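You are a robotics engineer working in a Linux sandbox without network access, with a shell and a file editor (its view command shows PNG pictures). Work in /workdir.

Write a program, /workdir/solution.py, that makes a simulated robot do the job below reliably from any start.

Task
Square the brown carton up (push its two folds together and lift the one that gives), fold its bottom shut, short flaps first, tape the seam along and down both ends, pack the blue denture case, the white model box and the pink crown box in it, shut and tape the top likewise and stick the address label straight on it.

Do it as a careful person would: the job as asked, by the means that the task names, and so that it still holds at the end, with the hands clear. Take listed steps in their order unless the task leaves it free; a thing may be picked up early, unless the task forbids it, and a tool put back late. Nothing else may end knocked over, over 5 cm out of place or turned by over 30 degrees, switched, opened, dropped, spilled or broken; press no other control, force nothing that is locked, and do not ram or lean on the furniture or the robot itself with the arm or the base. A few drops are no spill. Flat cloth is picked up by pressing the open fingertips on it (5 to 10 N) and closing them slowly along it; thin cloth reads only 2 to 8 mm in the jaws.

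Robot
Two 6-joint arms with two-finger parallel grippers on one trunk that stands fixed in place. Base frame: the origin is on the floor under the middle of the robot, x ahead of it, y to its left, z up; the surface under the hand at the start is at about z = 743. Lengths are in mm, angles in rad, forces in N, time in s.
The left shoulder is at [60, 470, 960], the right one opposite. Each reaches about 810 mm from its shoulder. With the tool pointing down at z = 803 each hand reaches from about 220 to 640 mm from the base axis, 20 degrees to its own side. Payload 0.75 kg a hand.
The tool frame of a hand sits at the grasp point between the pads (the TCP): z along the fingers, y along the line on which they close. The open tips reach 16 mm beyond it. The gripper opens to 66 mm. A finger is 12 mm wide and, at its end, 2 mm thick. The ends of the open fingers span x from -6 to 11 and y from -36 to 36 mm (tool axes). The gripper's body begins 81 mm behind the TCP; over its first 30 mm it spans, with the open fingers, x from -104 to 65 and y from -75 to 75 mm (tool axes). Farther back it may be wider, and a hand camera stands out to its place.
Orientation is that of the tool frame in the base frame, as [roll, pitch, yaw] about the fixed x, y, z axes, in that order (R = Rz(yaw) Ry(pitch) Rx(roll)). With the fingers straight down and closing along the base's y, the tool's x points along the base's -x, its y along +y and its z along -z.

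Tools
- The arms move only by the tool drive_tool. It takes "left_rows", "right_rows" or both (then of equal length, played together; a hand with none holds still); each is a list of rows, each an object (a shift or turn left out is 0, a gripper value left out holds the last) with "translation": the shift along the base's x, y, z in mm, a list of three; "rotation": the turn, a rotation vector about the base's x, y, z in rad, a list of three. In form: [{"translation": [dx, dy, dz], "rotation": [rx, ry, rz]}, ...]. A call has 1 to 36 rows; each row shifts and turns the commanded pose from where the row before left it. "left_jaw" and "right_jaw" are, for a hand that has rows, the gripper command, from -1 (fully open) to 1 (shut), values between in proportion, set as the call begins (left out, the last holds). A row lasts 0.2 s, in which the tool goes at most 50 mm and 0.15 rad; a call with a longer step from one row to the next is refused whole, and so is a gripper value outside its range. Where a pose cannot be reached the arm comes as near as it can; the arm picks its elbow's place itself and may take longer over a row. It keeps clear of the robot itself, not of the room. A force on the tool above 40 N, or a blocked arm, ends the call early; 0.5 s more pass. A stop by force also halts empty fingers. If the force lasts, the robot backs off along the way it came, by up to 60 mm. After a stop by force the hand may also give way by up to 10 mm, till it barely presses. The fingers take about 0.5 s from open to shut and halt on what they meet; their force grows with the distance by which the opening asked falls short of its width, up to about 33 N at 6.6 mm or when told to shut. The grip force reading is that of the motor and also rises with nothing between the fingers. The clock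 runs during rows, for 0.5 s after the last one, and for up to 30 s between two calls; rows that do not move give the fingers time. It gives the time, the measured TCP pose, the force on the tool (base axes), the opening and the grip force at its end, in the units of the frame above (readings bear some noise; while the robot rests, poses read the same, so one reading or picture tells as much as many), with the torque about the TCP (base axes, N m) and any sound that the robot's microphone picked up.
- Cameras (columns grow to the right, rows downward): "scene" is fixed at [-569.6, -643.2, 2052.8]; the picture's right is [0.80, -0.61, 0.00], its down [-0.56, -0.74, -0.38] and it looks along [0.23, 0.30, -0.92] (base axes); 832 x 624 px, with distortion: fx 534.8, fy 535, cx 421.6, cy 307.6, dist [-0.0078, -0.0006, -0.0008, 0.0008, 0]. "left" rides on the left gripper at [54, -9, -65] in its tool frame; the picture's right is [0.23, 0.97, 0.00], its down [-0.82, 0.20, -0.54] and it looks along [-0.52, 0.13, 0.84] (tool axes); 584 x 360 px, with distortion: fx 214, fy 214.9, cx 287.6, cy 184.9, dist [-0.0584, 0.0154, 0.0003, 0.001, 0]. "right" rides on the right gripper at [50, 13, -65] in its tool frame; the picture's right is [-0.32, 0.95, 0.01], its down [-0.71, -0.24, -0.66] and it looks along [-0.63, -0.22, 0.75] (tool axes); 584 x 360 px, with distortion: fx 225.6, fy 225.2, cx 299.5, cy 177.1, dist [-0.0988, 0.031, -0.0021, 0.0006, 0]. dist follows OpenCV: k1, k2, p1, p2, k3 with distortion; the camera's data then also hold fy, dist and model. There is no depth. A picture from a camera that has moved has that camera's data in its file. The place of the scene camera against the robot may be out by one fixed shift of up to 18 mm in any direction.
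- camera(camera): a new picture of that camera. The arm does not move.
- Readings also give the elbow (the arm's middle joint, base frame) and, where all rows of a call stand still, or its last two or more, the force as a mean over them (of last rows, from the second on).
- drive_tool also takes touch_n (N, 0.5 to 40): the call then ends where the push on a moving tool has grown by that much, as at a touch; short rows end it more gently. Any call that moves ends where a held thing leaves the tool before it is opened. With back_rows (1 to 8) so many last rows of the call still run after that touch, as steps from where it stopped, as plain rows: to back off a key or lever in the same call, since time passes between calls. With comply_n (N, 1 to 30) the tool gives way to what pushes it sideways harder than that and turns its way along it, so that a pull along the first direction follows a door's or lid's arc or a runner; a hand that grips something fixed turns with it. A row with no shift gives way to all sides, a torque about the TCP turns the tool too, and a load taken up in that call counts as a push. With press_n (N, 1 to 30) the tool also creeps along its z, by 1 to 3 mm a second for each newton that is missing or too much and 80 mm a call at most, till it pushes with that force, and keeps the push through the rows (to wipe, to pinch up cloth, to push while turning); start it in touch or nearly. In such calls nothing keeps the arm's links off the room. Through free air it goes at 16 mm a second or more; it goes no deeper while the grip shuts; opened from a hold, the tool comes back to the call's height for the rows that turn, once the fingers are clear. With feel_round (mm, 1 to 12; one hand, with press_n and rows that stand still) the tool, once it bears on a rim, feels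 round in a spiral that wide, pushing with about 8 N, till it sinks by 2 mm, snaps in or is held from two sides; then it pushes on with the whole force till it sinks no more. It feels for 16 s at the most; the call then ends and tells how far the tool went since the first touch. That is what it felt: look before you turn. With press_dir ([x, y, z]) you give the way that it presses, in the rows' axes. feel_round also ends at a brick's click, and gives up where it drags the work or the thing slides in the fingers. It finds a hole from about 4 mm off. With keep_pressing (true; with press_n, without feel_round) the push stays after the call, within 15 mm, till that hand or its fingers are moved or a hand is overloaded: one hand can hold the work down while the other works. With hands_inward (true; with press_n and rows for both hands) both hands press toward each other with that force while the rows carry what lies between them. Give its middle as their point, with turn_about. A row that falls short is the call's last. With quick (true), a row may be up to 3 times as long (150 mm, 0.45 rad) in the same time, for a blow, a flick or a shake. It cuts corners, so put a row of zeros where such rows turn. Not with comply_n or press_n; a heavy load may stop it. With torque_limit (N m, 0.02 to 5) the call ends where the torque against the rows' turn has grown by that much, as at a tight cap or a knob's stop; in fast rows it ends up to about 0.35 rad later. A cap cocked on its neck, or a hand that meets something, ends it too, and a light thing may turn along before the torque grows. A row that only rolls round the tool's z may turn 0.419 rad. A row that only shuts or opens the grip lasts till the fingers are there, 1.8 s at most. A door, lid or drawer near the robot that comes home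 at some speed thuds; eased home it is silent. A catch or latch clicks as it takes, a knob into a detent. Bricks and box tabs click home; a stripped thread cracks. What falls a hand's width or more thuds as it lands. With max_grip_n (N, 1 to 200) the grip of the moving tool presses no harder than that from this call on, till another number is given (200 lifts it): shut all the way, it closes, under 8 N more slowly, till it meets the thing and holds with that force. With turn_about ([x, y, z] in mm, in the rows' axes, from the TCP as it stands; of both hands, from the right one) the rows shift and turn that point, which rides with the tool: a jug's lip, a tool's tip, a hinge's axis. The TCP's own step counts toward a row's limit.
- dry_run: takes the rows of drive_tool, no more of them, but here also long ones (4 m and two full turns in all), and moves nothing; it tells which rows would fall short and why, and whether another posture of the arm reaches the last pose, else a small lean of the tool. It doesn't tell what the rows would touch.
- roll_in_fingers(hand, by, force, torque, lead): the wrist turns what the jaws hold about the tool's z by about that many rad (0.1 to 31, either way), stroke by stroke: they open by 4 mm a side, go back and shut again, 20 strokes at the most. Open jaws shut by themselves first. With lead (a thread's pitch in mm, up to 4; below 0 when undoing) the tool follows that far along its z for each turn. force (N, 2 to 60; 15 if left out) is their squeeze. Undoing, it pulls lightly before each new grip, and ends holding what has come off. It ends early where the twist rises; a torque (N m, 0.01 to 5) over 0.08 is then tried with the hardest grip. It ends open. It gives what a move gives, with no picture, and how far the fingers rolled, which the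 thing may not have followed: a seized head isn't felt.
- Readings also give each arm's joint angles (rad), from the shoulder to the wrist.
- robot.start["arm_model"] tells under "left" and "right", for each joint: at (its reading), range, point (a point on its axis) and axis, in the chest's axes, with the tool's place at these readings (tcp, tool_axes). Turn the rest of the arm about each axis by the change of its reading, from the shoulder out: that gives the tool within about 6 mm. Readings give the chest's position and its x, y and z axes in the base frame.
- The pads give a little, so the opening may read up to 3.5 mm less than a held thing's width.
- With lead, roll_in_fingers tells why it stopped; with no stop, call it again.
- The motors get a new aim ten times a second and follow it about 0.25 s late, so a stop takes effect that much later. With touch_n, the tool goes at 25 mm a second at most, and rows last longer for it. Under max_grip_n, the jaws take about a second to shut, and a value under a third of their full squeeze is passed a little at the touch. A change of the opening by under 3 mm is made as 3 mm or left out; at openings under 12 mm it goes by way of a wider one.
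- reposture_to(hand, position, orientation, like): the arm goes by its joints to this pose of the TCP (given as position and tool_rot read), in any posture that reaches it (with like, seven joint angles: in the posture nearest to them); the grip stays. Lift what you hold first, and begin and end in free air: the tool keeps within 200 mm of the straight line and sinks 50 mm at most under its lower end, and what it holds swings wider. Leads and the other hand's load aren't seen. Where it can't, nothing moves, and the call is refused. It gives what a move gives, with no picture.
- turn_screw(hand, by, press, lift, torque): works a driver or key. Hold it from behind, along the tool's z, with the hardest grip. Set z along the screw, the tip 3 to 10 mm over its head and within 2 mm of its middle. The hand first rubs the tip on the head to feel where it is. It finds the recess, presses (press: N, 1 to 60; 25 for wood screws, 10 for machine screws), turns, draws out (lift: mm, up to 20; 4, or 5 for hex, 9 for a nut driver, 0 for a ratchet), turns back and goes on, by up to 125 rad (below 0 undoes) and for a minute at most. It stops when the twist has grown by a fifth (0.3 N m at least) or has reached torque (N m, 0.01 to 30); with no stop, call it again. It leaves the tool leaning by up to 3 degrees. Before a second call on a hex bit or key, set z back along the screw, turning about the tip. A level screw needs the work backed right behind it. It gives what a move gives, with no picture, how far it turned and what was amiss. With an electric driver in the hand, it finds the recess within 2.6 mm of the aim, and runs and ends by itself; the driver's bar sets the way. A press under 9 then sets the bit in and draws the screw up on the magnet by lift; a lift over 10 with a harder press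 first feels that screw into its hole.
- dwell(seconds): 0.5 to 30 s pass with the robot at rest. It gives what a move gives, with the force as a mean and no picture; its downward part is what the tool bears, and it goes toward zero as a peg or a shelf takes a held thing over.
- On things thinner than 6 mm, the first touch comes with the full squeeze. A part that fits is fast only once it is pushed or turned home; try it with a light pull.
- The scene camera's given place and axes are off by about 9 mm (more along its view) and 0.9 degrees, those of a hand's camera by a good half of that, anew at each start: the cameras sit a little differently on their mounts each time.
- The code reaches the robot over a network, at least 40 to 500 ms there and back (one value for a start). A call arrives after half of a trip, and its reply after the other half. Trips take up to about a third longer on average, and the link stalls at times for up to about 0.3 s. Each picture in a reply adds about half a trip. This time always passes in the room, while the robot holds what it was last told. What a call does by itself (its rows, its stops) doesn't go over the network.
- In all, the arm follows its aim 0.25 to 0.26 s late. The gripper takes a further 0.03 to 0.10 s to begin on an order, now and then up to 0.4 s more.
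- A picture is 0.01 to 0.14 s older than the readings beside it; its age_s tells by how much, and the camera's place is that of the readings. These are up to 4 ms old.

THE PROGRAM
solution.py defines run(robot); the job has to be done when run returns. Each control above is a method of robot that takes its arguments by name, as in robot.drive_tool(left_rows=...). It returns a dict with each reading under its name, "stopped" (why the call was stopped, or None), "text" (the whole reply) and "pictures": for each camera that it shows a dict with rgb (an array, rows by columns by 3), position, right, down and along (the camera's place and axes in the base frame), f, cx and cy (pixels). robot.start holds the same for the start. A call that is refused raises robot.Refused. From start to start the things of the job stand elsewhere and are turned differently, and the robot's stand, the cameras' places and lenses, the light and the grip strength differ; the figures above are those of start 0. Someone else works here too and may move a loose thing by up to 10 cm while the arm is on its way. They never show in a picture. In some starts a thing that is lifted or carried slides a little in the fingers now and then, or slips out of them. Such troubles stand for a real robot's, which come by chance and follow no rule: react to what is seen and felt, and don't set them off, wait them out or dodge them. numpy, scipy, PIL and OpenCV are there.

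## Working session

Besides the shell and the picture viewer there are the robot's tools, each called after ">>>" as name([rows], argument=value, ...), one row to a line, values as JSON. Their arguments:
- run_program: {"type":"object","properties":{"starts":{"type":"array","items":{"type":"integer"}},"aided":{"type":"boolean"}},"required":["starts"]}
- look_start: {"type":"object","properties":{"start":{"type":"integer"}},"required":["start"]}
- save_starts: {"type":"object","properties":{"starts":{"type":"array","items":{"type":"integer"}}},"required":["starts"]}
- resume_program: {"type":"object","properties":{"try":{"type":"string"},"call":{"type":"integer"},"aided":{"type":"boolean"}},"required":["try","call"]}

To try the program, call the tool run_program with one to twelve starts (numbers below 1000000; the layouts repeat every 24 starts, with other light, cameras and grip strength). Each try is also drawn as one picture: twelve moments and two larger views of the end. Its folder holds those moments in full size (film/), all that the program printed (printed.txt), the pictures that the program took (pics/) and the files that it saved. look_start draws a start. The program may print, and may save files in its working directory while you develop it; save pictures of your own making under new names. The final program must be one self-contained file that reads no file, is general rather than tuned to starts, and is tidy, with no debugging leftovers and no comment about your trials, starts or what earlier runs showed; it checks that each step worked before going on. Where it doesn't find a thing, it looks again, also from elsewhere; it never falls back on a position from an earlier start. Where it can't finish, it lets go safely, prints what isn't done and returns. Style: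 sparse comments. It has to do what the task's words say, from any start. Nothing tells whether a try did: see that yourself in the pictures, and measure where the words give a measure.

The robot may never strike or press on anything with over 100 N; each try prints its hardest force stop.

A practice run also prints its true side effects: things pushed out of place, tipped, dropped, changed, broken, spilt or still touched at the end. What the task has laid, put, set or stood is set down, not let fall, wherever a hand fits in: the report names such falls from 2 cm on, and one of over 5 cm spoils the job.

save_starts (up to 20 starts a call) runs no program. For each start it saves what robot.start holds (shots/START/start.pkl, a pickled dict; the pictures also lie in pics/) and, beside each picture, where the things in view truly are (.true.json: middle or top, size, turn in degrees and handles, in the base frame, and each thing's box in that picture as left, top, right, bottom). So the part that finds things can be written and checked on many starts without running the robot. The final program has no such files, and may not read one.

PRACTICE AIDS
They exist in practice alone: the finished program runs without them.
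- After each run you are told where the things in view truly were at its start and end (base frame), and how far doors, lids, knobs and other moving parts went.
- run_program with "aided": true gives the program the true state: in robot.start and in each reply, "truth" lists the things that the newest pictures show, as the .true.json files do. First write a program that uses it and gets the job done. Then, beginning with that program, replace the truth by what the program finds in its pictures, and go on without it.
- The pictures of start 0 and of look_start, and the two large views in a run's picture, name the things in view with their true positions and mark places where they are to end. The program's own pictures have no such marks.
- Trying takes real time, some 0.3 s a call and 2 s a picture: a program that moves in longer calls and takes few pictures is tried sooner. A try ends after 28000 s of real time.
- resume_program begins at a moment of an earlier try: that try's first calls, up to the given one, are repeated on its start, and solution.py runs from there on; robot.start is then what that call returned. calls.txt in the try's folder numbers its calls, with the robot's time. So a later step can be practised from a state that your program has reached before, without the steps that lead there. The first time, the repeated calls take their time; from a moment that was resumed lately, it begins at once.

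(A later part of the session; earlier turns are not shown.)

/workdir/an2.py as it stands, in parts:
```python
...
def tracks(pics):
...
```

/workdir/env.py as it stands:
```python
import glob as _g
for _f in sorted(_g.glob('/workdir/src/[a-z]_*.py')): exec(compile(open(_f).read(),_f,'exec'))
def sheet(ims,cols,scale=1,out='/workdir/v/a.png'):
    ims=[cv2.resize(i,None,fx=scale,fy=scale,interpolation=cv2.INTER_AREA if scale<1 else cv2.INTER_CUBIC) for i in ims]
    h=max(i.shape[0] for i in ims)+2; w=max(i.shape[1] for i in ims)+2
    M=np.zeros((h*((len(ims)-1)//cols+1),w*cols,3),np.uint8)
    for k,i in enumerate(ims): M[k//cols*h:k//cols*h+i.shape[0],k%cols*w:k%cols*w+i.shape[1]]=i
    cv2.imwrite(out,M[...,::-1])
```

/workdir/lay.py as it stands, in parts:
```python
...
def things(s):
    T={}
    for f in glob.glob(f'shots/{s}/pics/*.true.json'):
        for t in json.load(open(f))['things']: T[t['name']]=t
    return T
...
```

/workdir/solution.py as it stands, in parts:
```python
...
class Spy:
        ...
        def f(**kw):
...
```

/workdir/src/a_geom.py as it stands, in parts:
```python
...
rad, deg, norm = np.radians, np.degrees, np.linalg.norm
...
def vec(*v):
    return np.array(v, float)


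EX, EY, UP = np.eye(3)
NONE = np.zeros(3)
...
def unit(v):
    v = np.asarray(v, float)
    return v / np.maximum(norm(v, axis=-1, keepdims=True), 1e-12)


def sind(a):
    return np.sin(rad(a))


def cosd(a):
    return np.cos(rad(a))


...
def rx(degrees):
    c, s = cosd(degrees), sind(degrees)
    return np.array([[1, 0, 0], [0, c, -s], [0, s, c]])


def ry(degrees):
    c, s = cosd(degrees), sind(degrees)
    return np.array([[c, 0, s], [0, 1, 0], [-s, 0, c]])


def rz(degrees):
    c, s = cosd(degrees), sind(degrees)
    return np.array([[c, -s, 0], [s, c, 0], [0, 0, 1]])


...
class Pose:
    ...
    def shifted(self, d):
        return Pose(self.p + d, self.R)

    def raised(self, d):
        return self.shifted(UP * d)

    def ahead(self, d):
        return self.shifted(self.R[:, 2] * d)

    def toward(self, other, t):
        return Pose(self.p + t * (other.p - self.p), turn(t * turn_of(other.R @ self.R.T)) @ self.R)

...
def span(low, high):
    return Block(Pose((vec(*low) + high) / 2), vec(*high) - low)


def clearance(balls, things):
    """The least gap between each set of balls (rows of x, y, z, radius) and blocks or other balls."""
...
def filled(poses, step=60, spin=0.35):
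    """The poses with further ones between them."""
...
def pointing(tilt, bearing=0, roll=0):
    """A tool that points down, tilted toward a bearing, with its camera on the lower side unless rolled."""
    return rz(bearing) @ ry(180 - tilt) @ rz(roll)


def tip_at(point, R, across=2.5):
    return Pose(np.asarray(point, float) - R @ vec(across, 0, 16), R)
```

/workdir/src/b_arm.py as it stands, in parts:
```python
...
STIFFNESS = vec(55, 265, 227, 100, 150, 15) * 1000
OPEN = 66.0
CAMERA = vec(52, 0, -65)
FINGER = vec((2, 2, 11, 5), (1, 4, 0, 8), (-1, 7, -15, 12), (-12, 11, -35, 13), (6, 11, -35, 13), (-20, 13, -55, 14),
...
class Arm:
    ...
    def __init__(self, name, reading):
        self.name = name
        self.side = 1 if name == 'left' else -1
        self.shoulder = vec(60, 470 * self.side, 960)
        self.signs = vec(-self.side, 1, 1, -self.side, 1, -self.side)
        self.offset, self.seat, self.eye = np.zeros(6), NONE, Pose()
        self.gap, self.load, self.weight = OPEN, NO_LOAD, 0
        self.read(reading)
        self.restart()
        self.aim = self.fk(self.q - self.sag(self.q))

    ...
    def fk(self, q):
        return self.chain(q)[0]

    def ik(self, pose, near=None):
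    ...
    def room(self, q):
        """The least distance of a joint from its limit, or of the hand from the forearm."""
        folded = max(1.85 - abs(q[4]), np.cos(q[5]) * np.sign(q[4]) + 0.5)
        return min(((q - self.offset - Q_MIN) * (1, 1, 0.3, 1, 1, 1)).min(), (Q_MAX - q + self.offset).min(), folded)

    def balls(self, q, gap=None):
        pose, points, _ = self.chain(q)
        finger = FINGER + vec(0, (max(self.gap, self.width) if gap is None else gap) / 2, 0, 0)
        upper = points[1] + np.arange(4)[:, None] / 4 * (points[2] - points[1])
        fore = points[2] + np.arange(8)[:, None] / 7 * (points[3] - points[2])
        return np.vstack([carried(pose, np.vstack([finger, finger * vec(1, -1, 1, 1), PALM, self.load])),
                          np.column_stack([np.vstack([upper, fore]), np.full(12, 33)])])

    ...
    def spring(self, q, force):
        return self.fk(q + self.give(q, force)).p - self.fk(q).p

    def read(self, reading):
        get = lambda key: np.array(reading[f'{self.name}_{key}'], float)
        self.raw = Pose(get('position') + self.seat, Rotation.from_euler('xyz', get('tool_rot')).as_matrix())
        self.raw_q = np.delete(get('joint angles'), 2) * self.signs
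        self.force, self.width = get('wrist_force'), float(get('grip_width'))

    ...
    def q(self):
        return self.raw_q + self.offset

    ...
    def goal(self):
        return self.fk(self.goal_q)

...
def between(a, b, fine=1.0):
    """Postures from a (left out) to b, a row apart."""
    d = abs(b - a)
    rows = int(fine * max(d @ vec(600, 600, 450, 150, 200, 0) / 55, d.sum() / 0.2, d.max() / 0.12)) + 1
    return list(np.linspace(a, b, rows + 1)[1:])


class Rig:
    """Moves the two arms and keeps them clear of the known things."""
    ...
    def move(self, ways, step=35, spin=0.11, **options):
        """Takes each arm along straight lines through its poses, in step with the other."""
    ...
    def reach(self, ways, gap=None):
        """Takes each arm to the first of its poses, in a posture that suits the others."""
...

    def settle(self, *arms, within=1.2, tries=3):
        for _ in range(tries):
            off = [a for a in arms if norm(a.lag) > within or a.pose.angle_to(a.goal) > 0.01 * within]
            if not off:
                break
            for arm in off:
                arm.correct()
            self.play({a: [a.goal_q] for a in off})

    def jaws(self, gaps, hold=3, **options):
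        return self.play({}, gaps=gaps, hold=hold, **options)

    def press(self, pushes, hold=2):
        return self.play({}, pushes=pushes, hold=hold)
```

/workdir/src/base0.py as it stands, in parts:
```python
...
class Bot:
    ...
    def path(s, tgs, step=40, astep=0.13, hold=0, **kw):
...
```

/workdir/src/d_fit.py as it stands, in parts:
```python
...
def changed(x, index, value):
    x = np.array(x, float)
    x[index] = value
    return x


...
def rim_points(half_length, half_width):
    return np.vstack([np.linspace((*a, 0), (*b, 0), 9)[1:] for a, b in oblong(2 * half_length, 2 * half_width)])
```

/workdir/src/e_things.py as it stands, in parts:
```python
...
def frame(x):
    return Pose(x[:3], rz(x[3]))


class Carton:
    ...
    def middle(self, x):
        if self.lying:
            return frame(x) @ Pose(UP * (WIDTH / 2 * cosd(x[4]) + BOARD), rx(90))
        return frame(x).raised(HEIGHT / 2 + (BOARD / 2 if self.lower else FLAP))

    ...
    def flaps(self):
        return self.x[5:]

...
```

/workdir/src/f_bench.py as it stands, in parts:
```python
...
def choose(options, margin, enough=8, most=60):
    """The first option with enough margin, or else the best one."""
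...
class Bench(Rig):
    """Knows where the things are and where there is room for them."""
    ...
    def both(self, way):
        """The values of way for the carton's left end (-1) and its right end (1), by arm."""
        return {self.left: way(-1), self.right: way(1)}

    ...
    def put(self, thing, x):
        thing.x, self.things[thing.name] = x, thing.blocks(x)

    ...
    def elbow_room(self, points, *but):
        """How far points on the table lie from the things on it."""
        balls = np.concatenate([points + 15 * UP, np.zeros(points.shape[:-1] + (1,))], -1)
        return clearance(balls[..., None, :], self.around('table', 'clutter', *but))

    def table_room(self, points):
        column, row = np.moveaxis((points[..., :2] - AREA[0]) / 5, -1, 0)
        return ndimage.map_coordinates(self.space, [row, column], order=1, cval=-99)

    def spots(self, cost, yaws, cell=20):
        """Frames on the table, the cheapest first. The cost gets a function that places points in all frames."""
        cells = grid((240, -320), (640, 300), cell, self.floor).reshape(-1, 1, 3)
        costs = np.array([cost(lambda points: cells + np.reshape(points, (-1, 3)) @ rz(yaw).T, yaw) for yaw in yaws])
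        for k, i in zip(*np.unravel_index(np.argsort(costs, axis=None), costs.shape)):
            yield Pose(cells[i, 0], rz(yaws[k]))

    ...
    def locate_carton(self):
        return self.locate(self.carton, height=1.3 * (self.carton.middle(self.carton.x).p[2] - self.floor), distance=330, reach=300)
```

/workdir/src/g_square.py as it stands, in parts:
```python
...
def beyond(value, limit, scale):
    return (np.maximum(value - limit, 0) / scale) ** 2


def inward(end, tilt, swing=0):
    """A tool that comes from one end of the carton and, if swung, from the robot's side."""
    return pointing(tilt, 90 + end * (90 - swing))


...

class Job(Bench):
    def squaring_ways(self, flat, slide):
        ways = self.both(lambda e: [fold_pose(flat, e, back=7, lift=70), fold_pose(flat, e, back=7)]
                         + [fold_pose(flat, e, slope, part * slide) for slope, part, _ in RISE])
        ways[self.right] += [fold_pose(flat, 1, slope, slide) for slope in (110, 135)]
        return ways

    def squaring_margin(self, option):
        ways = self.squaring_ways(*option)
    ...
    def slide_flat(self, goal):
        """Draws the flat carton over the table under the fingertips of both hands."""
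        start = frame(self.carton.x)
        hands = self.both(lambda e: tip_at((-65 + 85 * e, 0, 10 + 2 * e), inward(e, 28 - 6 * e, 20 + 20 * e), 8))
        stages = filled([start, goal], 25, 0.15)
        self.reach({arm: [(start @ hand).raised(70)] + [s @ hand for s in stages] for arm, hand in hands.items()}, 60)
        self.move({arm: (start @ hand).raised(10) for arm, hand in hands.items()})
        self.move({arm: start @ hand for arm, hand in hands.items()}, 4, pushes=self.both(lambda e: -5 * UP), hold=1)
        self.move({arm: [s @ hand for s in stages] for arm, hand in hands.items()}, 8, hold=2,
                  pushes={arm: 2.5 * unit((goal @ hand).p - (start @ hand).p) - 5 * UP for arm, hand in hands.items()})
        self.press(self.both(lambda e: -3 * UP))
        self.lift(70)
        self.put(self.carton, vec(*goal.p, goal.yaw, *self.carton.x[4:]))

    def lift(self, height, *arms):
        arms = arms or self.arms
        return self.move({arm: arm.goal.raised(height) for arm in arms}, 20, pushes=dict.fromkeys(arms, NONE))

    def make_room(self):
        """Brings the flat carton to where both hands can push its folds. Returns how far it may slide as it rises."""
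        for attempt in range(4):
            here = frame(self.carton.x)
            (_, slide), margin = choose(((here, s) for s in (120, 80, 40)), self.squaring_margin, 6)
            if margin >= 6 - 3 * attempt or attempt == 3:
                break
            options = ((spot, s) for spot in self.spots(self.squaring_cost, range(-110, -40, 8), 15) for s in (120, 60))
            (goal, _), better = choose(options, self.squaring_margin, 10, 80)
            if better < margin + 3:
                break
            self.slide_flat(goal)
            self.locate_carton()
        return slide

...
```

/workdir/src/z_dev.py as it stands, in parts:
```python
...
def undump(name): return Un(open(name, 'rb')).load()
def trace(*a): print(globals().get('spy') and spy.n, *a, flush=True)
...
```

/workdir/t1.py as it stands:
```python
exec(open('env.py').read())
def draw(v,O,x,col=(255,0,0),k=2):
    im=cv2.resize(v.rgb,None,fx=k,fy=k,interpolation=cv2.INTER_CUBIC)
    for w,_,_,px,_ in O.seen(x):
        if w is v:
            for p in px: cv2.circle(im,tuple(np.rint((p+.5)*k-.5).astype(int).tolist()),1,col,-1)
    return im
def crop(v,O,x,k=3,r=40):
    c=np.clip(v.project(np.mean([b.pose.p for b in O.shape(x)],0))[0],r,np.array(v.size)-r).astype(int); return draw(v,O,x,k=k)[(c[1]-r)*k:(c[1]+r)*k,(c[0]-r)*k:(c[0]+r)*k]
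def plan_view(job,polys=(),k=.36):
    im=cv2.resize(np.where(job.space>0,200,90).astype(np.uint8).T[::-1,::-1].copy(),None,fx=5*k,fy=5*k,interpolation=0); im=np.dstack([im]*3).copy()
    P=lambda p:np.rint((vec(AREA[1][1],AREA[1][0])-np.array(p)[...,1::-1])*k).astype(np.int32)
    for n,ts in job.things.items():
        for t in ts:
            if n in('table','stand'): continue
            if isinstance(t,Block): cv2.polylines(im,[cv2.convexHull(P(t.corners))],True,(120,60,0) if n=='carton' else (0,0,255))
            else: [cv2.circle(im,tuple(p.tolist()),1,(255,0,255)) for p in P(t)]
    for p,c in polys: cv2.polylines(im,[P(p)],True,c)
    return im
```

```bash
cd /workdir && sed -i 's/^class Job(Bench):/class Squaring(Bench):/; s/^# -* the job/# ---------------------------------------------------------------- squaring/' src/g_square.py && echo >> src/g_square.py && cat > src/h_fold.py <<'E'
# ---------------------------------------------------------------- turning over and folding

def clamp_pose(middle, end, grip, out=0):
    y, z, roll, tilt = grip
    return middle @ tip_at((end * (104 + out + 5 * sind(tilt)), y, z), rx(roll) @ inward(end, 90 - tilt), 3)


def short_flap_pose(rim, end, angle, off=0):
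    tilt = np.clip(108 - angle, 30, 82)
    point = vec(102 * end, 0, -3.5) + ry(-end * angle) @ vec(end * (2 + off), 0, 50)
    return rim @ tip_at(point, inward(end, tilt), 3 + 5 * np.clip((tilt + angle - 90) / 4, -1, 1))


def pinch_pose(rim, end, angle, up=4, back=0, inset=0):
    """Fingers astride the foot of a long flap, the inner one on the short flap."""
    return (rim @ Pose((66 * end, (72 - inset) * end, 0), rx(end * angle)) @ tip_at(up * UP, inward(end, 47))).ahead(-back)


def long_flap_pose(rim, end, side, angle, off=0):
    """The back of a finger against a long flap."""
    point = vec(20 * end, 72 * side, 0) + rx(side * angle) @ vec(0, side * (2 + off), 55 - angle / 7)
    return rim @ tip_at(point + EY * side * 9 * min(1, 2.5 * cosd(angle)), inward(end, 40, 10 * (end > 0)), 8)


def long_flap_push(rim, side, angle):
    return rim.R @ rx(side * angle) @ EY * -side


def tent_pose(rim, z):
    return rim @ tip_at((-72, 0, z + 2), inward(-1, 36), 8)


class Folding(Bench):
    def turning_ways(self, spot, grip):
        carton = self.carton
        height = carton.middle(carton.x).p[2] - self.floor
        near, far = HEIGHT / 2 + FLAP * (carton.flaps[NEAR] < 45), HEIGHT / 2 + FLAP * (not carton.lower)
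        bulk = span((0, -74, -far - 1), (0, 74, near + 1)).corners @ rx(90 * carton.lying).T
        start = frame(carton.x) @ Pose(EX * sind(carton.x[4]) * grip[carton.lying])
        stages = []
        for t, lift in [(0, 12), (0, 55)] + [(t, 55) for t in np.linspace(0, 1, 7)[1:]] + [(1, 12), (1, 0)]:
            stage = start.toward(spot, t) @ Pose(R=rx(-90 * t))
            stages.append(stage.raised(lift - (bulk @ stage.R[2]).min()))
        start = start.raised(height)
        return self.both(lambda e: [clamp_pose(start, e, grip, 25).raised(60), clamp_pose(start, e, grip, 14)]
                         + [clamp_pose(stage, e, grip) for stage in [start] + stages]
                         + [clamp_pose(stages[-1], e, grip, 18), clamp_pose(stages[-1], e, grip, 35).raised(90)])

    def turn_over(self, spots, later=lambda spot: 99):
        """Takes the carton between both hands and gives it a quarter turn away from the robot."""
        carton = self.carton
        y, z = (-38, 5) if not carton.lying else (-19, 38) if carton.lower else (-5, 38)
        grips = [(y, z, roll, tilt) for tilt in (12, 20) for roll in ((45, 60) if y != -19 else (60, 72))]
        way_for = lambda spot: choose((self.turning_ways(spot, g) for g in grips), lambda w: self.margin(w, 'carton', gap=60))
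        spot, margin = choose(spots, lambda s: (m := later(s)) if m < 0 else min(m, way_for(s)[1]))
        ways, _ = way_for(spot)
        trace('turn to', spot.p[:2], round(spot.yaw), round(margin))
        self.reach(ways, 60)
        self.move({arm: way[1] for arm, way in ways.items()})
        self.settle(*self.arms, within=2)
        self.move({arm: way[2] for arm, way in ways.items()}, 5)
        for first, last in ((2, 2), (3, 5), (6, 8), (9, 11), (12, 12)):
            squeeze = 4.5 * unit(ways[self.right][last].p - ways[self.left][last].p)
            self.move({arm: way[first:last + 1] for arm, way in ways.items()}, 6 if first == last else 15, hold=2 * (first == last),
                      pushes=self.both(lambda e: -e * squeeze))
        self.press(self.both(lambda e: NONE))
        self.move({arm: way[13:] for arm, way in ways.items()}, 15)
        if not carton.lying:
            carton.lower = 90
        carton.lying = not carton.lying
        self.put(carton, vec(*spot.p, spot.yaw, carton.x[4] * (not carton.lower), 0, 0, 0, 0))
        self.locate_carton()

    def folding_ways(self, rim):
        return [self.both(lambda e: [short_flap_pose(rim, e, 0, 35)] + [short_flap_pose(rim, e, a) for a in (0, 45, 90, 135)]),
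                self.both(lambda e: [pinch_pose(rim, e, 0).raised(100)] + [pinch_pose(rim, e, a) for a in (0, 45)]),
                self.both(lambda e: [long_flap_pose(rim, e, -e, 20, 25).raised(60)]
                          + [long_flap_pose(rim, e, -e, a) for a in (20, 90)])]

    def fold_short_flaps(self, deepest):
        rim = self.carton.rim
        self.reach(self.folding_ways(rim)[0], 62)
        self.move(self.both(lambda e: short_flap_pose(rim, e, 0, 10)))
        self.settle(*self.arms, within=2)
        self.move(self.both(lambda e: short_flap_pose(rim, e, 0)), 5)
        for angles in np.linspace(0, deepest, 13)[1:].reshape(6, 2):
            self.move(self.both(lambda e: [short_flap_pose(rim, e, a) for a in angles]), 7,
                      pushes=self.both(lambda e: rim.R @ ry(-e * angles[1]) @ EX * -3 * e))
        self.move(self.both(lambda e: [short_flap_pose(rim, e, a, 3) for a in np.linspace(deepest, 75, 4)]), 10,
                  pushes=self.both(lambda e: NONE))
        self.lift(90)
        self.put(self.carton, changed(self.carton.x, [5 + LEFT, 5 + RIGHT], 0.56 * deepest - 8))
        self.locate_carton()

    def shove(self, poses, ways, force):
        """Moves soft arms against a springy flap, adding force until they arrive. Returns that force."""
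        self.move(poses, 7, pushes={arm: way * force for arm, way in ways.items()})
        for _ in range(3):
            lag = np.mean([arm.lag @ way for arm, way in ways.items()])
            if abs(lag) < 3 or self.stopped:
                break
            force = np.clip(force + 0.8 * lag / np.mean([arm.spring(arm.goal_q, way) @ way for arm, way in ways.items()]), 0, 10)
            self.press({arm: way * force for arm, way in ways.items()}, 1)
        trace('shove', round(force, 1), round(lag))
        return force

    def start_long_flaps(self):
        """Holds the short flaps down while the long ones are bent over them, and creases the near one."""
        left, right = self.arms
        rim = self.carton.rim
        pinch = lambda *how, **more: self.both(lambda e: pinch_pose(rim, e, *how, **more))
        self.reach(self.folding_ways(rim)[1], 30)
        self.move(pinch(0, 84, 6, 3))
        self.settle(left, right)
        self.move(pinch(0, 22, 7, 3), 12)
        self.move(pinch(0, inset=3), 8, pushes=self.both(lambda e: -4 * UP))
        self.move(pinch(0), gaps=self.both(lambda e: 0), hold=3, max_grip_n=200)
        self.move(self.both(lambda e: [pinch_pose(rim, e, a) for a in (25, 47)]), spin=0.07)
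        self.move({left: pinch(22)[left]}, pushes={left: NONE})
        self.jaws({left: 20}, 2)
        self.move({left: pinch(22, 100, 10)[left]}, 20)
        self.move({left: [long_flap_pose(rim, -1, -1, 20, 25).raised(50), long_flap_pose(rim, -1, -1, 20, 12)]}, gaps={left: 14})
        force = 4
        for angle in (40, 65, 88):
            force = self.shove({left: long_flap_pose(rim, -1, -1, angle)}, {left: long_flap_push(rim, -1, angle)}, force + 1)
        self.move({left: long_flap_pose(rim, -1, -1, 60).raised(80)}, 12, pushes={left: NONE})
        self.move({right: pinch(22)[right]}, pushes={right: NONE})
        self.jaws({right: 20}, 2)
        self.move({right: pinch(22, 100, 10)[right], left: left.goal.ahead(-60)}, 20)
        self.put(self.carton, vec(*self.carton.x[:5], 80, 80, 44, 22))
        self.locate_carton()

    def crease_long_flaps(self):
        rim, force = self.carton.rim, 4
        rest = {-1: self.carton.flaps[FAR], 1: self.carton.flaps[NEAR]}
        self.reach(self.folding_ways(rim)[2], 14)
        self.move(self.both(lambda e: long_flap_pose(rim, e, -e, rest[e], 14)))
        for part in (0.15, 0.45, 0.75, 1):
            angles = {e: a + part * (88 - a) for e, a in rest.items()}
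            force = self.shove(self.both(lambda e: long_flap_pose(rim, e, -e, angles[e])),
                               self.both(lambda e: long_flap_push(rim, -e, angles[e])), force + 0.7)
        self.move(self.both(lambda e: long_flap_pose(rim, e, -e, 60).raised(80)), 12, pushes=self.both(lambda e: NONE))
        self.put(self.carton, vec(*self.carton.x[:5], 85, 85, 44, 44))
        self.locate_carton()


E
sed -i 's/lambda s: (m := later(s)) if m < 0 else/lambda s: m if (m := later(s)) < 0 else/' src/h_fold.py
cat > src/i_tape.py <<'E'
# ---------------------------------------------------------------- taping

def gun_grip(slant):
    """The hand in the gun's frame when the gun has swung that far in the fingers."""
    return Pose(vec(-236, 36, -4) - pointing(slant) @ vec(0, 0, 13), pointing(slant))


def gun_pose(rim, x, z, nose, y=0):
    """The gun with its roller at x and z in the plane of the seam, its nose swung from down toward the right end."""
    return rim @ Pose((x, y, z), ry(90 - nose) @ rx(-90))


def rest_pose(rim, z=0):
    return rim @ tip_at((-20, -56, z + 2), inward(-1, 45, 45), 8)


class Taping(Bench):
    def taping_ways(self, rim):
        stroke = ((-135, -38, -8), (-114, 12, -8), (30, 10, -30), (128, 10, -70), (114, -40, -75), (215, -30, -60))
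        return [{self.left: [tent_pose(rim, 60), tent_pose(rim, 0)], self.right: [gun_pose(rim, *s) @ gun_grip(130) for s in stroke]},
                {self.left: [rest_pose(rim, 60), rest_pose(rim)]}]


E
cat > src/y_job.py <<'E'
# ---------------------------------------------------------------- the job

class Job(Squaring, Folding, Taping):
    def work_cost(self, placed, yaw):
        left, right = (norm((placed(NONE) - arm.shoulder)[:, 0, :2], axis=1) for arm in self.arms)
        return (beyond(left, 600, 50) + beyond(right, 500, 35) + ((yaw + 72) / 15) ** 2
                + beyond(-self.table_room(placed(rim_points(104, 74))).min(1), -35, 8)
                + beyond(-self.elbow_room(placed(rim_points(104, 74)), 'carton').min(1), -45, 12))

    def work_spots(self):
        return self.spots(self.work_cost, range(-100, -40, 8))

    def stand_on_top(self):
        def later(spot):
            rim = spot.raised(HEIGHT + FLAP)
            return min(self.margin(ways, 'carton') for ways in self.folding_ways(rim) + self.taping_ways(rim))
        self.turn_over(self.work_spots(), later)

E
export OMP_NUM_THREADS=1; python3 - <<'E'
exec(open('t1.py').read())
job=undump('data/j3.pkl'); job.things={k:job.things[k] for k in('stand','table')}
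print(gun_pose(Pose(),0,0,-30).R)
for yaw in(-90,-75,-60):
  for x in(340,400,460):
    out=[]
    for y in(0,-70,-140):
        rim=Pose((x,y,job.floor+162),rz(yaw)); out.append(' '.join('%3d'%max(-99,job.margin({a:p})) for w in job.folding_ways(rim)+job.taping_ways(rim) for a,p in w.items()))
    print(yaw,x,' | '.join(out))
E
```

```text
[[-0.5 -0.9  0. ]
 [ 0.   0.   1. ]
 [-0.9  0.5 -0. ]]
-90 340  39  40  40  23  26  40  40 -99  40 |  31  40  40  38  15  40  37 -99  40 |  23  31  33  40 -99  40  27  18  29
-90 400  37  37  40  30  15  40  38 -99  40 |  28  40  35  36 -99  40  30 -99  37 |  14  30  26  39 -99  40  19  12  25
-90 460  29  29  33  19 -99  36  30 -99  40 |  18  36  26  26 -99  40  21 -99  33 | -99  29  13  30 -99  40 -99 -99  20
-75 340  22  38  22  29  34  40  40 -99  40 |  12  27  37  35  25  40  40  12  34 | -99  20  37  39  10  40  31  27  20
-75 400  27  31  37  17  26  39  40 -99  40 |  29  28  40  25  15  40  35   1  32 |  20  16  33  29 -99  40  25  23  17
-75 460  28  21  40 -99  14  32  36 -99  38 |  24  23  35   7 -99  39  28 -99  27 |   6  12  26  16 -99  40  15  17   9
-60 340  31  21  23  14  39  40  40 -99  38 |  38  11 -99  24  31  40  40  23  25 |  26   1  13  22  20  40  31  33 -99
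-60 400  22  14 -99 -99  33  34  40 -99  35 |  33   4   3   5  24  40  37  18  23 |  21 -99  30   6   8  40  27  23 -99
-60 460   0   1  40 -99  24  25  39 -99  32 |  15  14  30 -99  12  33  31  11  18 |   4   7  25 -99 -99  38  19 -99 -99
```

```bash
cd /workdir && python3 - <<'E'
s=open('src/h_fold.py').read()
s=s.replace('''    return rim @ tip_at(point + EY * side * 9 * min(1, 2.5 * cosd(angle)), inward(end, 40, 10 * (end > 0)), 8)''','''    tilt = np.interp(norm((rim @ (EY * 72 * side) - SHOULDER * (1, -end, 1))[:2]), (680, 750), (40, 56))
    return rim @ tip_at(point + EY * side * 9 * min(1, 2.5 * cosd(angle)), inward(end, tilt, 10 * (end > 0)), 8)''')
open('src/h_fold.py','w').write(s)
s=open('src/b_arm.py').read()
s=s.replace("OPEN = 66.0\n","SHOULDER, OPEN = vec(60, 470, 960), 66.0\n").replace("vec(60, 470 * self.side, 960)","SHOULDER * (1, self.side, 1)")
open('src/b_arm.py','w').write(s)
s=open('src/y_job.py').read().replace("beyond(left, 600, 50)","beyond(left, 620, 60)"); open('src/y_job.py','w').write(s)
s=open('src/i_tape.py').read().replace("gun_grip(130)","gun_grip(138)"); open('src/i_tape.py','w').write(s)
E
cat > dry.py <<'E'
"""kinematic dry run from data/jN.pkl (or a run state): dry.py 'steps' N|path ..."""
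exec(open('/workdir/t1.py').read())
def where(): return [f'{f.name}:{f.lineno}' for f in traceback.extract_stack() if f.filename[-12:-3].strip('/') and '/src/' in f.filename and 'b_arm' not in f.filename and 'z_dev' not in f.filename][-2:]
class Fake:
    class Refused(Exception): pass
    rows=calls=pics=0
def arrive(a,q): a.goal_q=q; a.raw_q=q-a.offset; a.raw=a.fk(a.raw_q); a.width=a.gap
def play(self,tracks,pushes=None,gaps=None,hold=0,**o):
    n=max([len(t) for t in tracks.values()]+[0]); at=lambda a,i:(tracks.get(a) or [a.goal_q])[min(i,len(tracks.get(a) or [0])-1)]; Fake.rows+=n+hold+2.5; Fake.calls+=1
    for a,v in (gaps or {}).items(): a.gap=a.width=v
    cl=[clearance(self.left.balls(at(self.left,i)),[self.right.balls(at(self.right,i))]) for i in range(0,n,2)]
    if cl and min(cl)<4: print('    arms %.0f'%min(cl),where())
    for a,t in tracks.items():
        if not t: continue
        r=[a.room(q) for q in t]; i=int(np.argmin(r)); j=abs(np.diff([a.goal_q]+t,axis=0)).max(); w=min(abs(q[4]) for q in t)
        if r[i]<.04 or j>.45 or w<.12 and not o.get('hop'): print('   ',a.name,'room %.2f jump %.2f wrist %.2f'%(r[i],j,w),deg(t[i]).round(),where())
        B=[a.balls(q) for q in t[::-2]]
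        for name,th in self.things.items():
            if name not in('carton',) and th and (c:=clearance(B,th).min())<-9 and '-c' in sys.argv: print('   ',a.name,name,round(c),where())
        arrive(a,t[-1])
    return True
Rig.play=play; Rig.hop=lambda s,a,q:play(s,{a:between(a.goal_q,q)},hop=1)
def pictures(s,*arms): Fake.pics+=len(arms); return [None]*len(arms)
Bench.pictures=pictures
for c in (Carton,Box,Gun,Label): c.find=lambda s,*a:(s.x,1)
if os.path.exists('/workdir/dry_more.py'): exec(open('/workdir/dry_more.py').read())
if '-v' not in sys.argv: trace=lambda *a:a[0] in('turn to','pack') and print('  ',*a)
for s in sys.argv[2:]:
    if s[0]=='-': continue
    job=undump(f'data/j{s}.pkl') if s.isdigit() else undump(f'runs/{s}.pkl')[0]; job.robot=Fake; t=time.process_time(); Fake.rows=Fake.calls=Fake.pics=0
    for a in job.arms: arrive(a,a.goal_q)
    try:
        for step in sys.argv[1].split(): eval('job.'+step+'()'*('(' not in step))
    except Failed as e: print('   FAILED',step,e,[f.name+':%d'%f.lineno for f in traceback.extract_tb(e.__traceback__)[2:]])
    print(s,'sim %.0fs calls %d pics %d cpu %.1f'%(Fake.rows*.2,Fake.calls,Fake.pics,time.process_time()-t))
E
export OMP_NUM_THREADS=1; python3 dry.py "square stand_on_top fold_short_flaps(135) start_long_flaps crease_long_flaps" 3 5 9 17 -c
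```

```text
   turn to [380. -80.] -76 12
3 sim 233s calls 110 pics 14 cpu 2.1
   turn to [440. -80.] -68 -102
   FAILED stand_on_top the work is out of reach of the right arm ['stand_on_top:17', 'turn_over:59', 'reach:303']
5 sim 82s calls 39 pics 6 cpu 3.1
   turn to [400. -80.] -76 10
9 sim 232s calls 110 pics 14 cpu 2.9
    left room 0.01 jump 0.05 wrist 1.01 [-44.  70.  34. -32.  58.  65.] ['make_room:73', 'slide_flat:50']
    left room -0.01 jump 0.01 wrist 1.00 [-44.  71.  34. -32.  57.  66.] ['make_room:73', 'slide_flat:51']
    left room -0.01 jump 0.12 wrist 0.38 [-44.  71.  34. -32.  57.  66.] ['make_room:73', 'slide_flat:52']
   turn to [ 380. -140.] -76 9
    left room 0.31 jump 0.49 wrist 0.32 [-57.  35.  72. -21.  36.  32.] ['fold_short_flaps:88']
17 sim 230s calls 109 pics 14 cpu 2.3
```

```bash
cd /workdir && export OMP_NUM_THREADS=1; python3 - <<'E'
exec(open('t1.py').read())
job=undump('data/j5.pkl'); job.put(job.carton,vec(405,-150,job.floor,-86,0,0,0,0,0))
for x,y,yaw in((440,-80,-68),(440,-120,-76),(440,-140,-76),(440,-140,-84),(460,-160,-76)):
    spot=Pose((x,y,job.floor),rz(yaw)); rim=spot.raised(162)
    print(x,y,yaw,' '.join('%3d'%max(-99,job.margin({a:p},'carton')) for w in job.folding_ways(rim)+job.taping_ways(rim)+[job.turning_ways(spot,(-5,38,45,t)) for t in(12,20)] for a,p in w.items()),job.work_cost(lambda p:(spot@np.reshape(p,(-1,3)))[None],yaw))
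print([(int(s.p[0]),int(s.p[1]),round(s.yaw)) for s in itertools.islice(job.work_spots(),0,60,4)])
E
```

```text
440 -80 -68  15  12  37 -99   8  39  30  17  22  36 -99  40 -99 [3.1]
440 -120 -76  16  18  30  20 -99  40  22  19  18  40 -99  37 -99 [2.8]
440 -140 -76  10  15  28  22 -99  40  18  23  12  37 -99  35 -99 [3.6]
440 -140 -84   4  26  23  28 -99  40  13  17  18  28   9  26   4 [3.4]
460 -160 -76 -99  10  21  18 -99  40   7  25 -99  30 -99  30 -99 [5.4]
[(440, -100, -76), (440, -120, -84), (420, -80, -84), (440, -60, -76), (440, -140, -76), (440, -60, -84), (460, -80, -68), (460, -140, -84), (460, -80, -60), (460, -160, -68), (440, -60, -92), (480, -140, -76), (480, -120, -60), (460, -80, -92), (440, -160, -84)]
```

```bash
cd /workdir && cat >> t1.py <<'E'
def why(a,poses):
    poses=filled(poses)
    for q in a.ik(poses[0]):
        t=[q]
        for p in poses[1:]: t.append(a.ik(p,t[-1]))
        r=[a.room(q) for q in t]; i=int(np.argmin(r)); print('  ',a.name,'room %.2f at %d/%d'%(r[i],i,len(t)),deg(t[i]).round(),'first',deg(t[0]).round()[3:],'last',deg(t[-1]).round()[3:],'jump %.2f'%abs(np.diff(t,axis=0)).max(initial=0))
E
export OMP_NUM_THREADS=1; python3 - <<'E'
exec(open('t1.py').read())
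job=undump('data/j5.pkl'); job.put(job.carton,vec(405,-150,job.floor,-86,0,0,0,0,0))
spot=Pose((440,-120,job.floor),rz(-76)); rim=spot.raised(162)
why(job.left,job.folding_ways(rim)[2][job.left])
for g in((45,12),(60,20),(30,20)): why(job.right,job.turning_ways(spot,(-5,38,*g))[job.right])
E
```

```text
   left room -0.03 at 0/4 [-43.  60.   8. -27.  68.  33.] first [-27.  68.  33.] last [-40.  35.  53.] jump 0.40
   left room -0.03 at 0/4 [ -43.   60.    8.  153.  -68. -147.] first [ 153.  -68. -147.] last [ 140.  -35. -127.] jump 0.40
   right room -2.00 at 16/17 [  3.  48.  67.  74. 104. 288.] first [ 86.  82. 166.] last [ 74. 104. 288.] jump 0.44
   right room -0.00 at 16/17 [   3.   48.   67. -106. -104.  108.] first [-94. -82. -14.] last [-106. -104.  108.] jump 0.44
   right room -1.80 at 16/17 [  4.  45.  64.  66. 102. 276.] first [ 95.  76. 147.] last [ 66. 102. 276.] jump 0.49
   right room 0.02 at 16/17 [   4.   45.   64. -114. -102.   96.] first [-85. -76. -33.] last [-114. -102.   96.] jump 0.49
   right room -0.14 at 3/17 [   2.   28.  126.   90.   71. -184.] first [  83.   74. -173.] last [ 72. 112. -51.] jump 0.46
   right room -0.15 at 16/17 [   5.   54.   52. -108. -112.  129.] first [-97. -74.   7.] last [-108. -112.  129.] jump 0.46
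```

```bash
cd /workdir && cat > ed.py <<'E'
import glob
def ed(part,*pairs):
    f=glob.glob(f'/workdir/src/{part}_*.py')[0]; s=open(f).read()
    for a,b in zip(pairs[::2],pairs[1::2]):
        if isinstance(a,tuple):
            assert s.count(a[0])==1,(s.count(a[0]),a[0]); i=s.index(a[0]); j=s.index(a[1],i+1) if a[1] else len(s); s=s[:i]+b+s[j:]
        else:
            assert s.count(a)==1,(s.count(a),a); s=s.replace(a,b)
    open(f,'w').write(s)
E
python3 - <<'E'
from ed import ed
ed('h',"inward(end, tilt, 10 * (end > 0))","inward(end, tilt, 10 * (side < 0))",
"    y, z, roll, tilt = grip\n","    y, z, roll, first, last = grip\n    tilt = first + (last - first) * middle.R[1, 2] ** 2 + (last - first) * middle.R[0, 2] ** 2\n",
"[(y, z, roll, tilt) for tilt in (12, 20) for roll in ((45, 60) if y != -19 else (60, 72))]","[(y, z, roll + 14 * (y == -19), *tilts) for tilts in ((12, 12), (20, 20), (15, 0)) for roll in (45, 60)]",
("    def folding_ways","    def fold_short"),'''    def folding_ways(self, rim, sides=1):
        return [self.both(lambda e: [short_flap_pose(rim, e, 0, 35)] + [short_flap_pose(rim, e, a) for a in (0, 45, 90, 135)]),
                self.both(lambda e: [pinch_pose(rim, e, 0).raised(100)] + [pinch_pose(rim, e, a) for a in (0, 45)]),
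                self.both(lambda e: [long_flap_pose(rim, e, sides * e, 20, 25).ahead(-60)]
                          + [long_flap_pose(rim, e, sides * e, a) for a in (20, 90)])]

''',
("        rest = {-1:","        self.put(self.carton, vec(*self.carton.x[:5], 85"),'''        sides, _ = choose((1, -1), lambda k: self.margin(self.folding_ways(rim, k)[2], 'carton'), 12)
        rest = {-sides: self.carton.flaps[NEAR], sides: self.carton.flaps[FAR]}
        self.reach(self.folding_ways(rim, sides)[2], 14)
        self.move(self.both(lambda e: long_flap_pose(rim, e, sides * e, rest[e], 14)))
        for part in (0.15, 0.45, 0.75, 1):
            angles = {e: a + part * (88 - a) for e, a in rest.items()}
            force = self.shove(self.both(lambda e: long_flap_pose(rim, e, sides * e, angles[e])),
                               self.both(lambda e: long_flap_push(rim, sides * e, angles[e])), force + 0.7)
        self.move(self.both(lambda e: long_flap_pose(rim, e, sides * e, 50, 20)), 12, pushes=self.both(lambda e: NONE))
        self.lift(50)
''',
"long_flap_pose(rim, -1, -1, 20, 25).raised(50)","long_flap_pose(rim, -1, -1, 20, 30).ahead(-50).raised(15)",
"{left: long_flap_pose(rim, -1, -1, 60).raised(80)}","{left: [long_flap_pose(rim, -1, -1, 50, 20).ahead(-back) for back in (0, 90)]}",
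"{right: pinch(22, 100, 10)[right], left: left.goal.ahead(-60)}","{right: pinch(22, 100, 10)[right]}")
ed('h',"first + (last - first) * middle.R[1, 2] ** 2 + (last - first) * middle.R[0, 2] ** 2","last + (first - last) * middle.R[2, 2] ** 2")
ed('g',("    def lift(","    def make_room"),"",
("        hands = self.both(lambda e: tip_at((-65","        self.move({arm: (start @ hand).raised(10)"),'''        stages, hands = filled([start, goal], 25, 0.15), {}
        way = lambda hand: [(start @ hand).ahead(-70)] + [stage @ hand for stage in stages]
        for arm in self.arms:
            end = -arm.side
            options = (tip_at((-65 + 85 * end, 0, 10 + 2 * end), inward(end, tilt, swing), 8)
                       for tilt in (20, 30, 40) for swing in (0, 30, 60, -25))
            hands[arm] = choose(options, lambda hand: self.margin({arm: way(hand)}, 'carton', 'table', gap=60), 10)[0]
        self.reach({arm: way(hand) for arm, hand in hands.items()}, 60)
''')
ed('b',"    def settle(self","""    def lift(self, height, *arms):
        \"\"\"Raises the hands, and draws them back where they would get out of reach.\"\"\"
        ways = {}
        for arm in arms or self.arms:
            options = [arm.goal.shifted(height * (UP + k * unit(arm.shoulder - arm.goal.p) * (1, 1, 0))) for k in (0, 0.3, 0.6)]
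            ways[arm] = max(options, key=lambda pose: min(arm.room(arm.ik(pose, arm.goal_q)), 0.03))
        return self.move(ways, 20, pushes=dict.fromkeys(ways, NONE))

    def settle(self""")
E
export OMP_NUM_THREADS=1; python3 dry.py "square stand_on_top fold_short_flaps(135) start_long_flaps crease_long_flaps" 0 1 2 3 5 7 9 10 14 17 20 -c
```

```text
    left room 0.03 jump 0.04 wrist 0.37 [-64.  68.  45. -18.  21.  23.] ['square:121', 'unfold:100']
   turn to [ 360. -180.] -84 12
0 sim 217s calls 105 pics 12 cpu 1.2
   turn to [ 360. -120.] -76 15
    left room 0.35 jump 0.50 wrist 0.30 [-58.  28.  81. -22.  33.  32.] ['fold_short_flaps:89']
1 sim 229s calls 110 pics 14 cpu 1.9
   turn to [400. -80.] -76 15
2 sim 229s calls 111 pics 14 cpu 2.0
   turn to [380. -80.] -76 12
3 sim 232s calls 111 pics 14 cpu 2.0
   turn to [ 440. -100.] -76 8
5 sim 232s calls 110 pics 14 cpu 2.1
   turn to [ 380. -120.] -84 21
7 sim 228s calls 109 pics 14 cpu 2.3
   turn to [ 420. -100.] -76 8
9 sim 231s calls 110 pics 14 cpu 1.8
   turn to [ 420. -100.] -76 11
10 sim 233s calls 111 pics 14 cpu 2.0
   turn to [ 400. -120.] -76 10
14 sim 227s calls 111 pics 14 cpu 1.9
   turn to [ 380. -140.] -84 16
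17 sim 236s calls 114 pics 14 cpu 2.3
   turn to [ 360. -160.] -76 9
    left room 0.29 jump 0.60 wrist 0.27 [-61.  36.  70. -17.  36.  26.] ['fold_short_flaps:89']
20 sim 231s calls 109 pics 14 cpu 2.3
```

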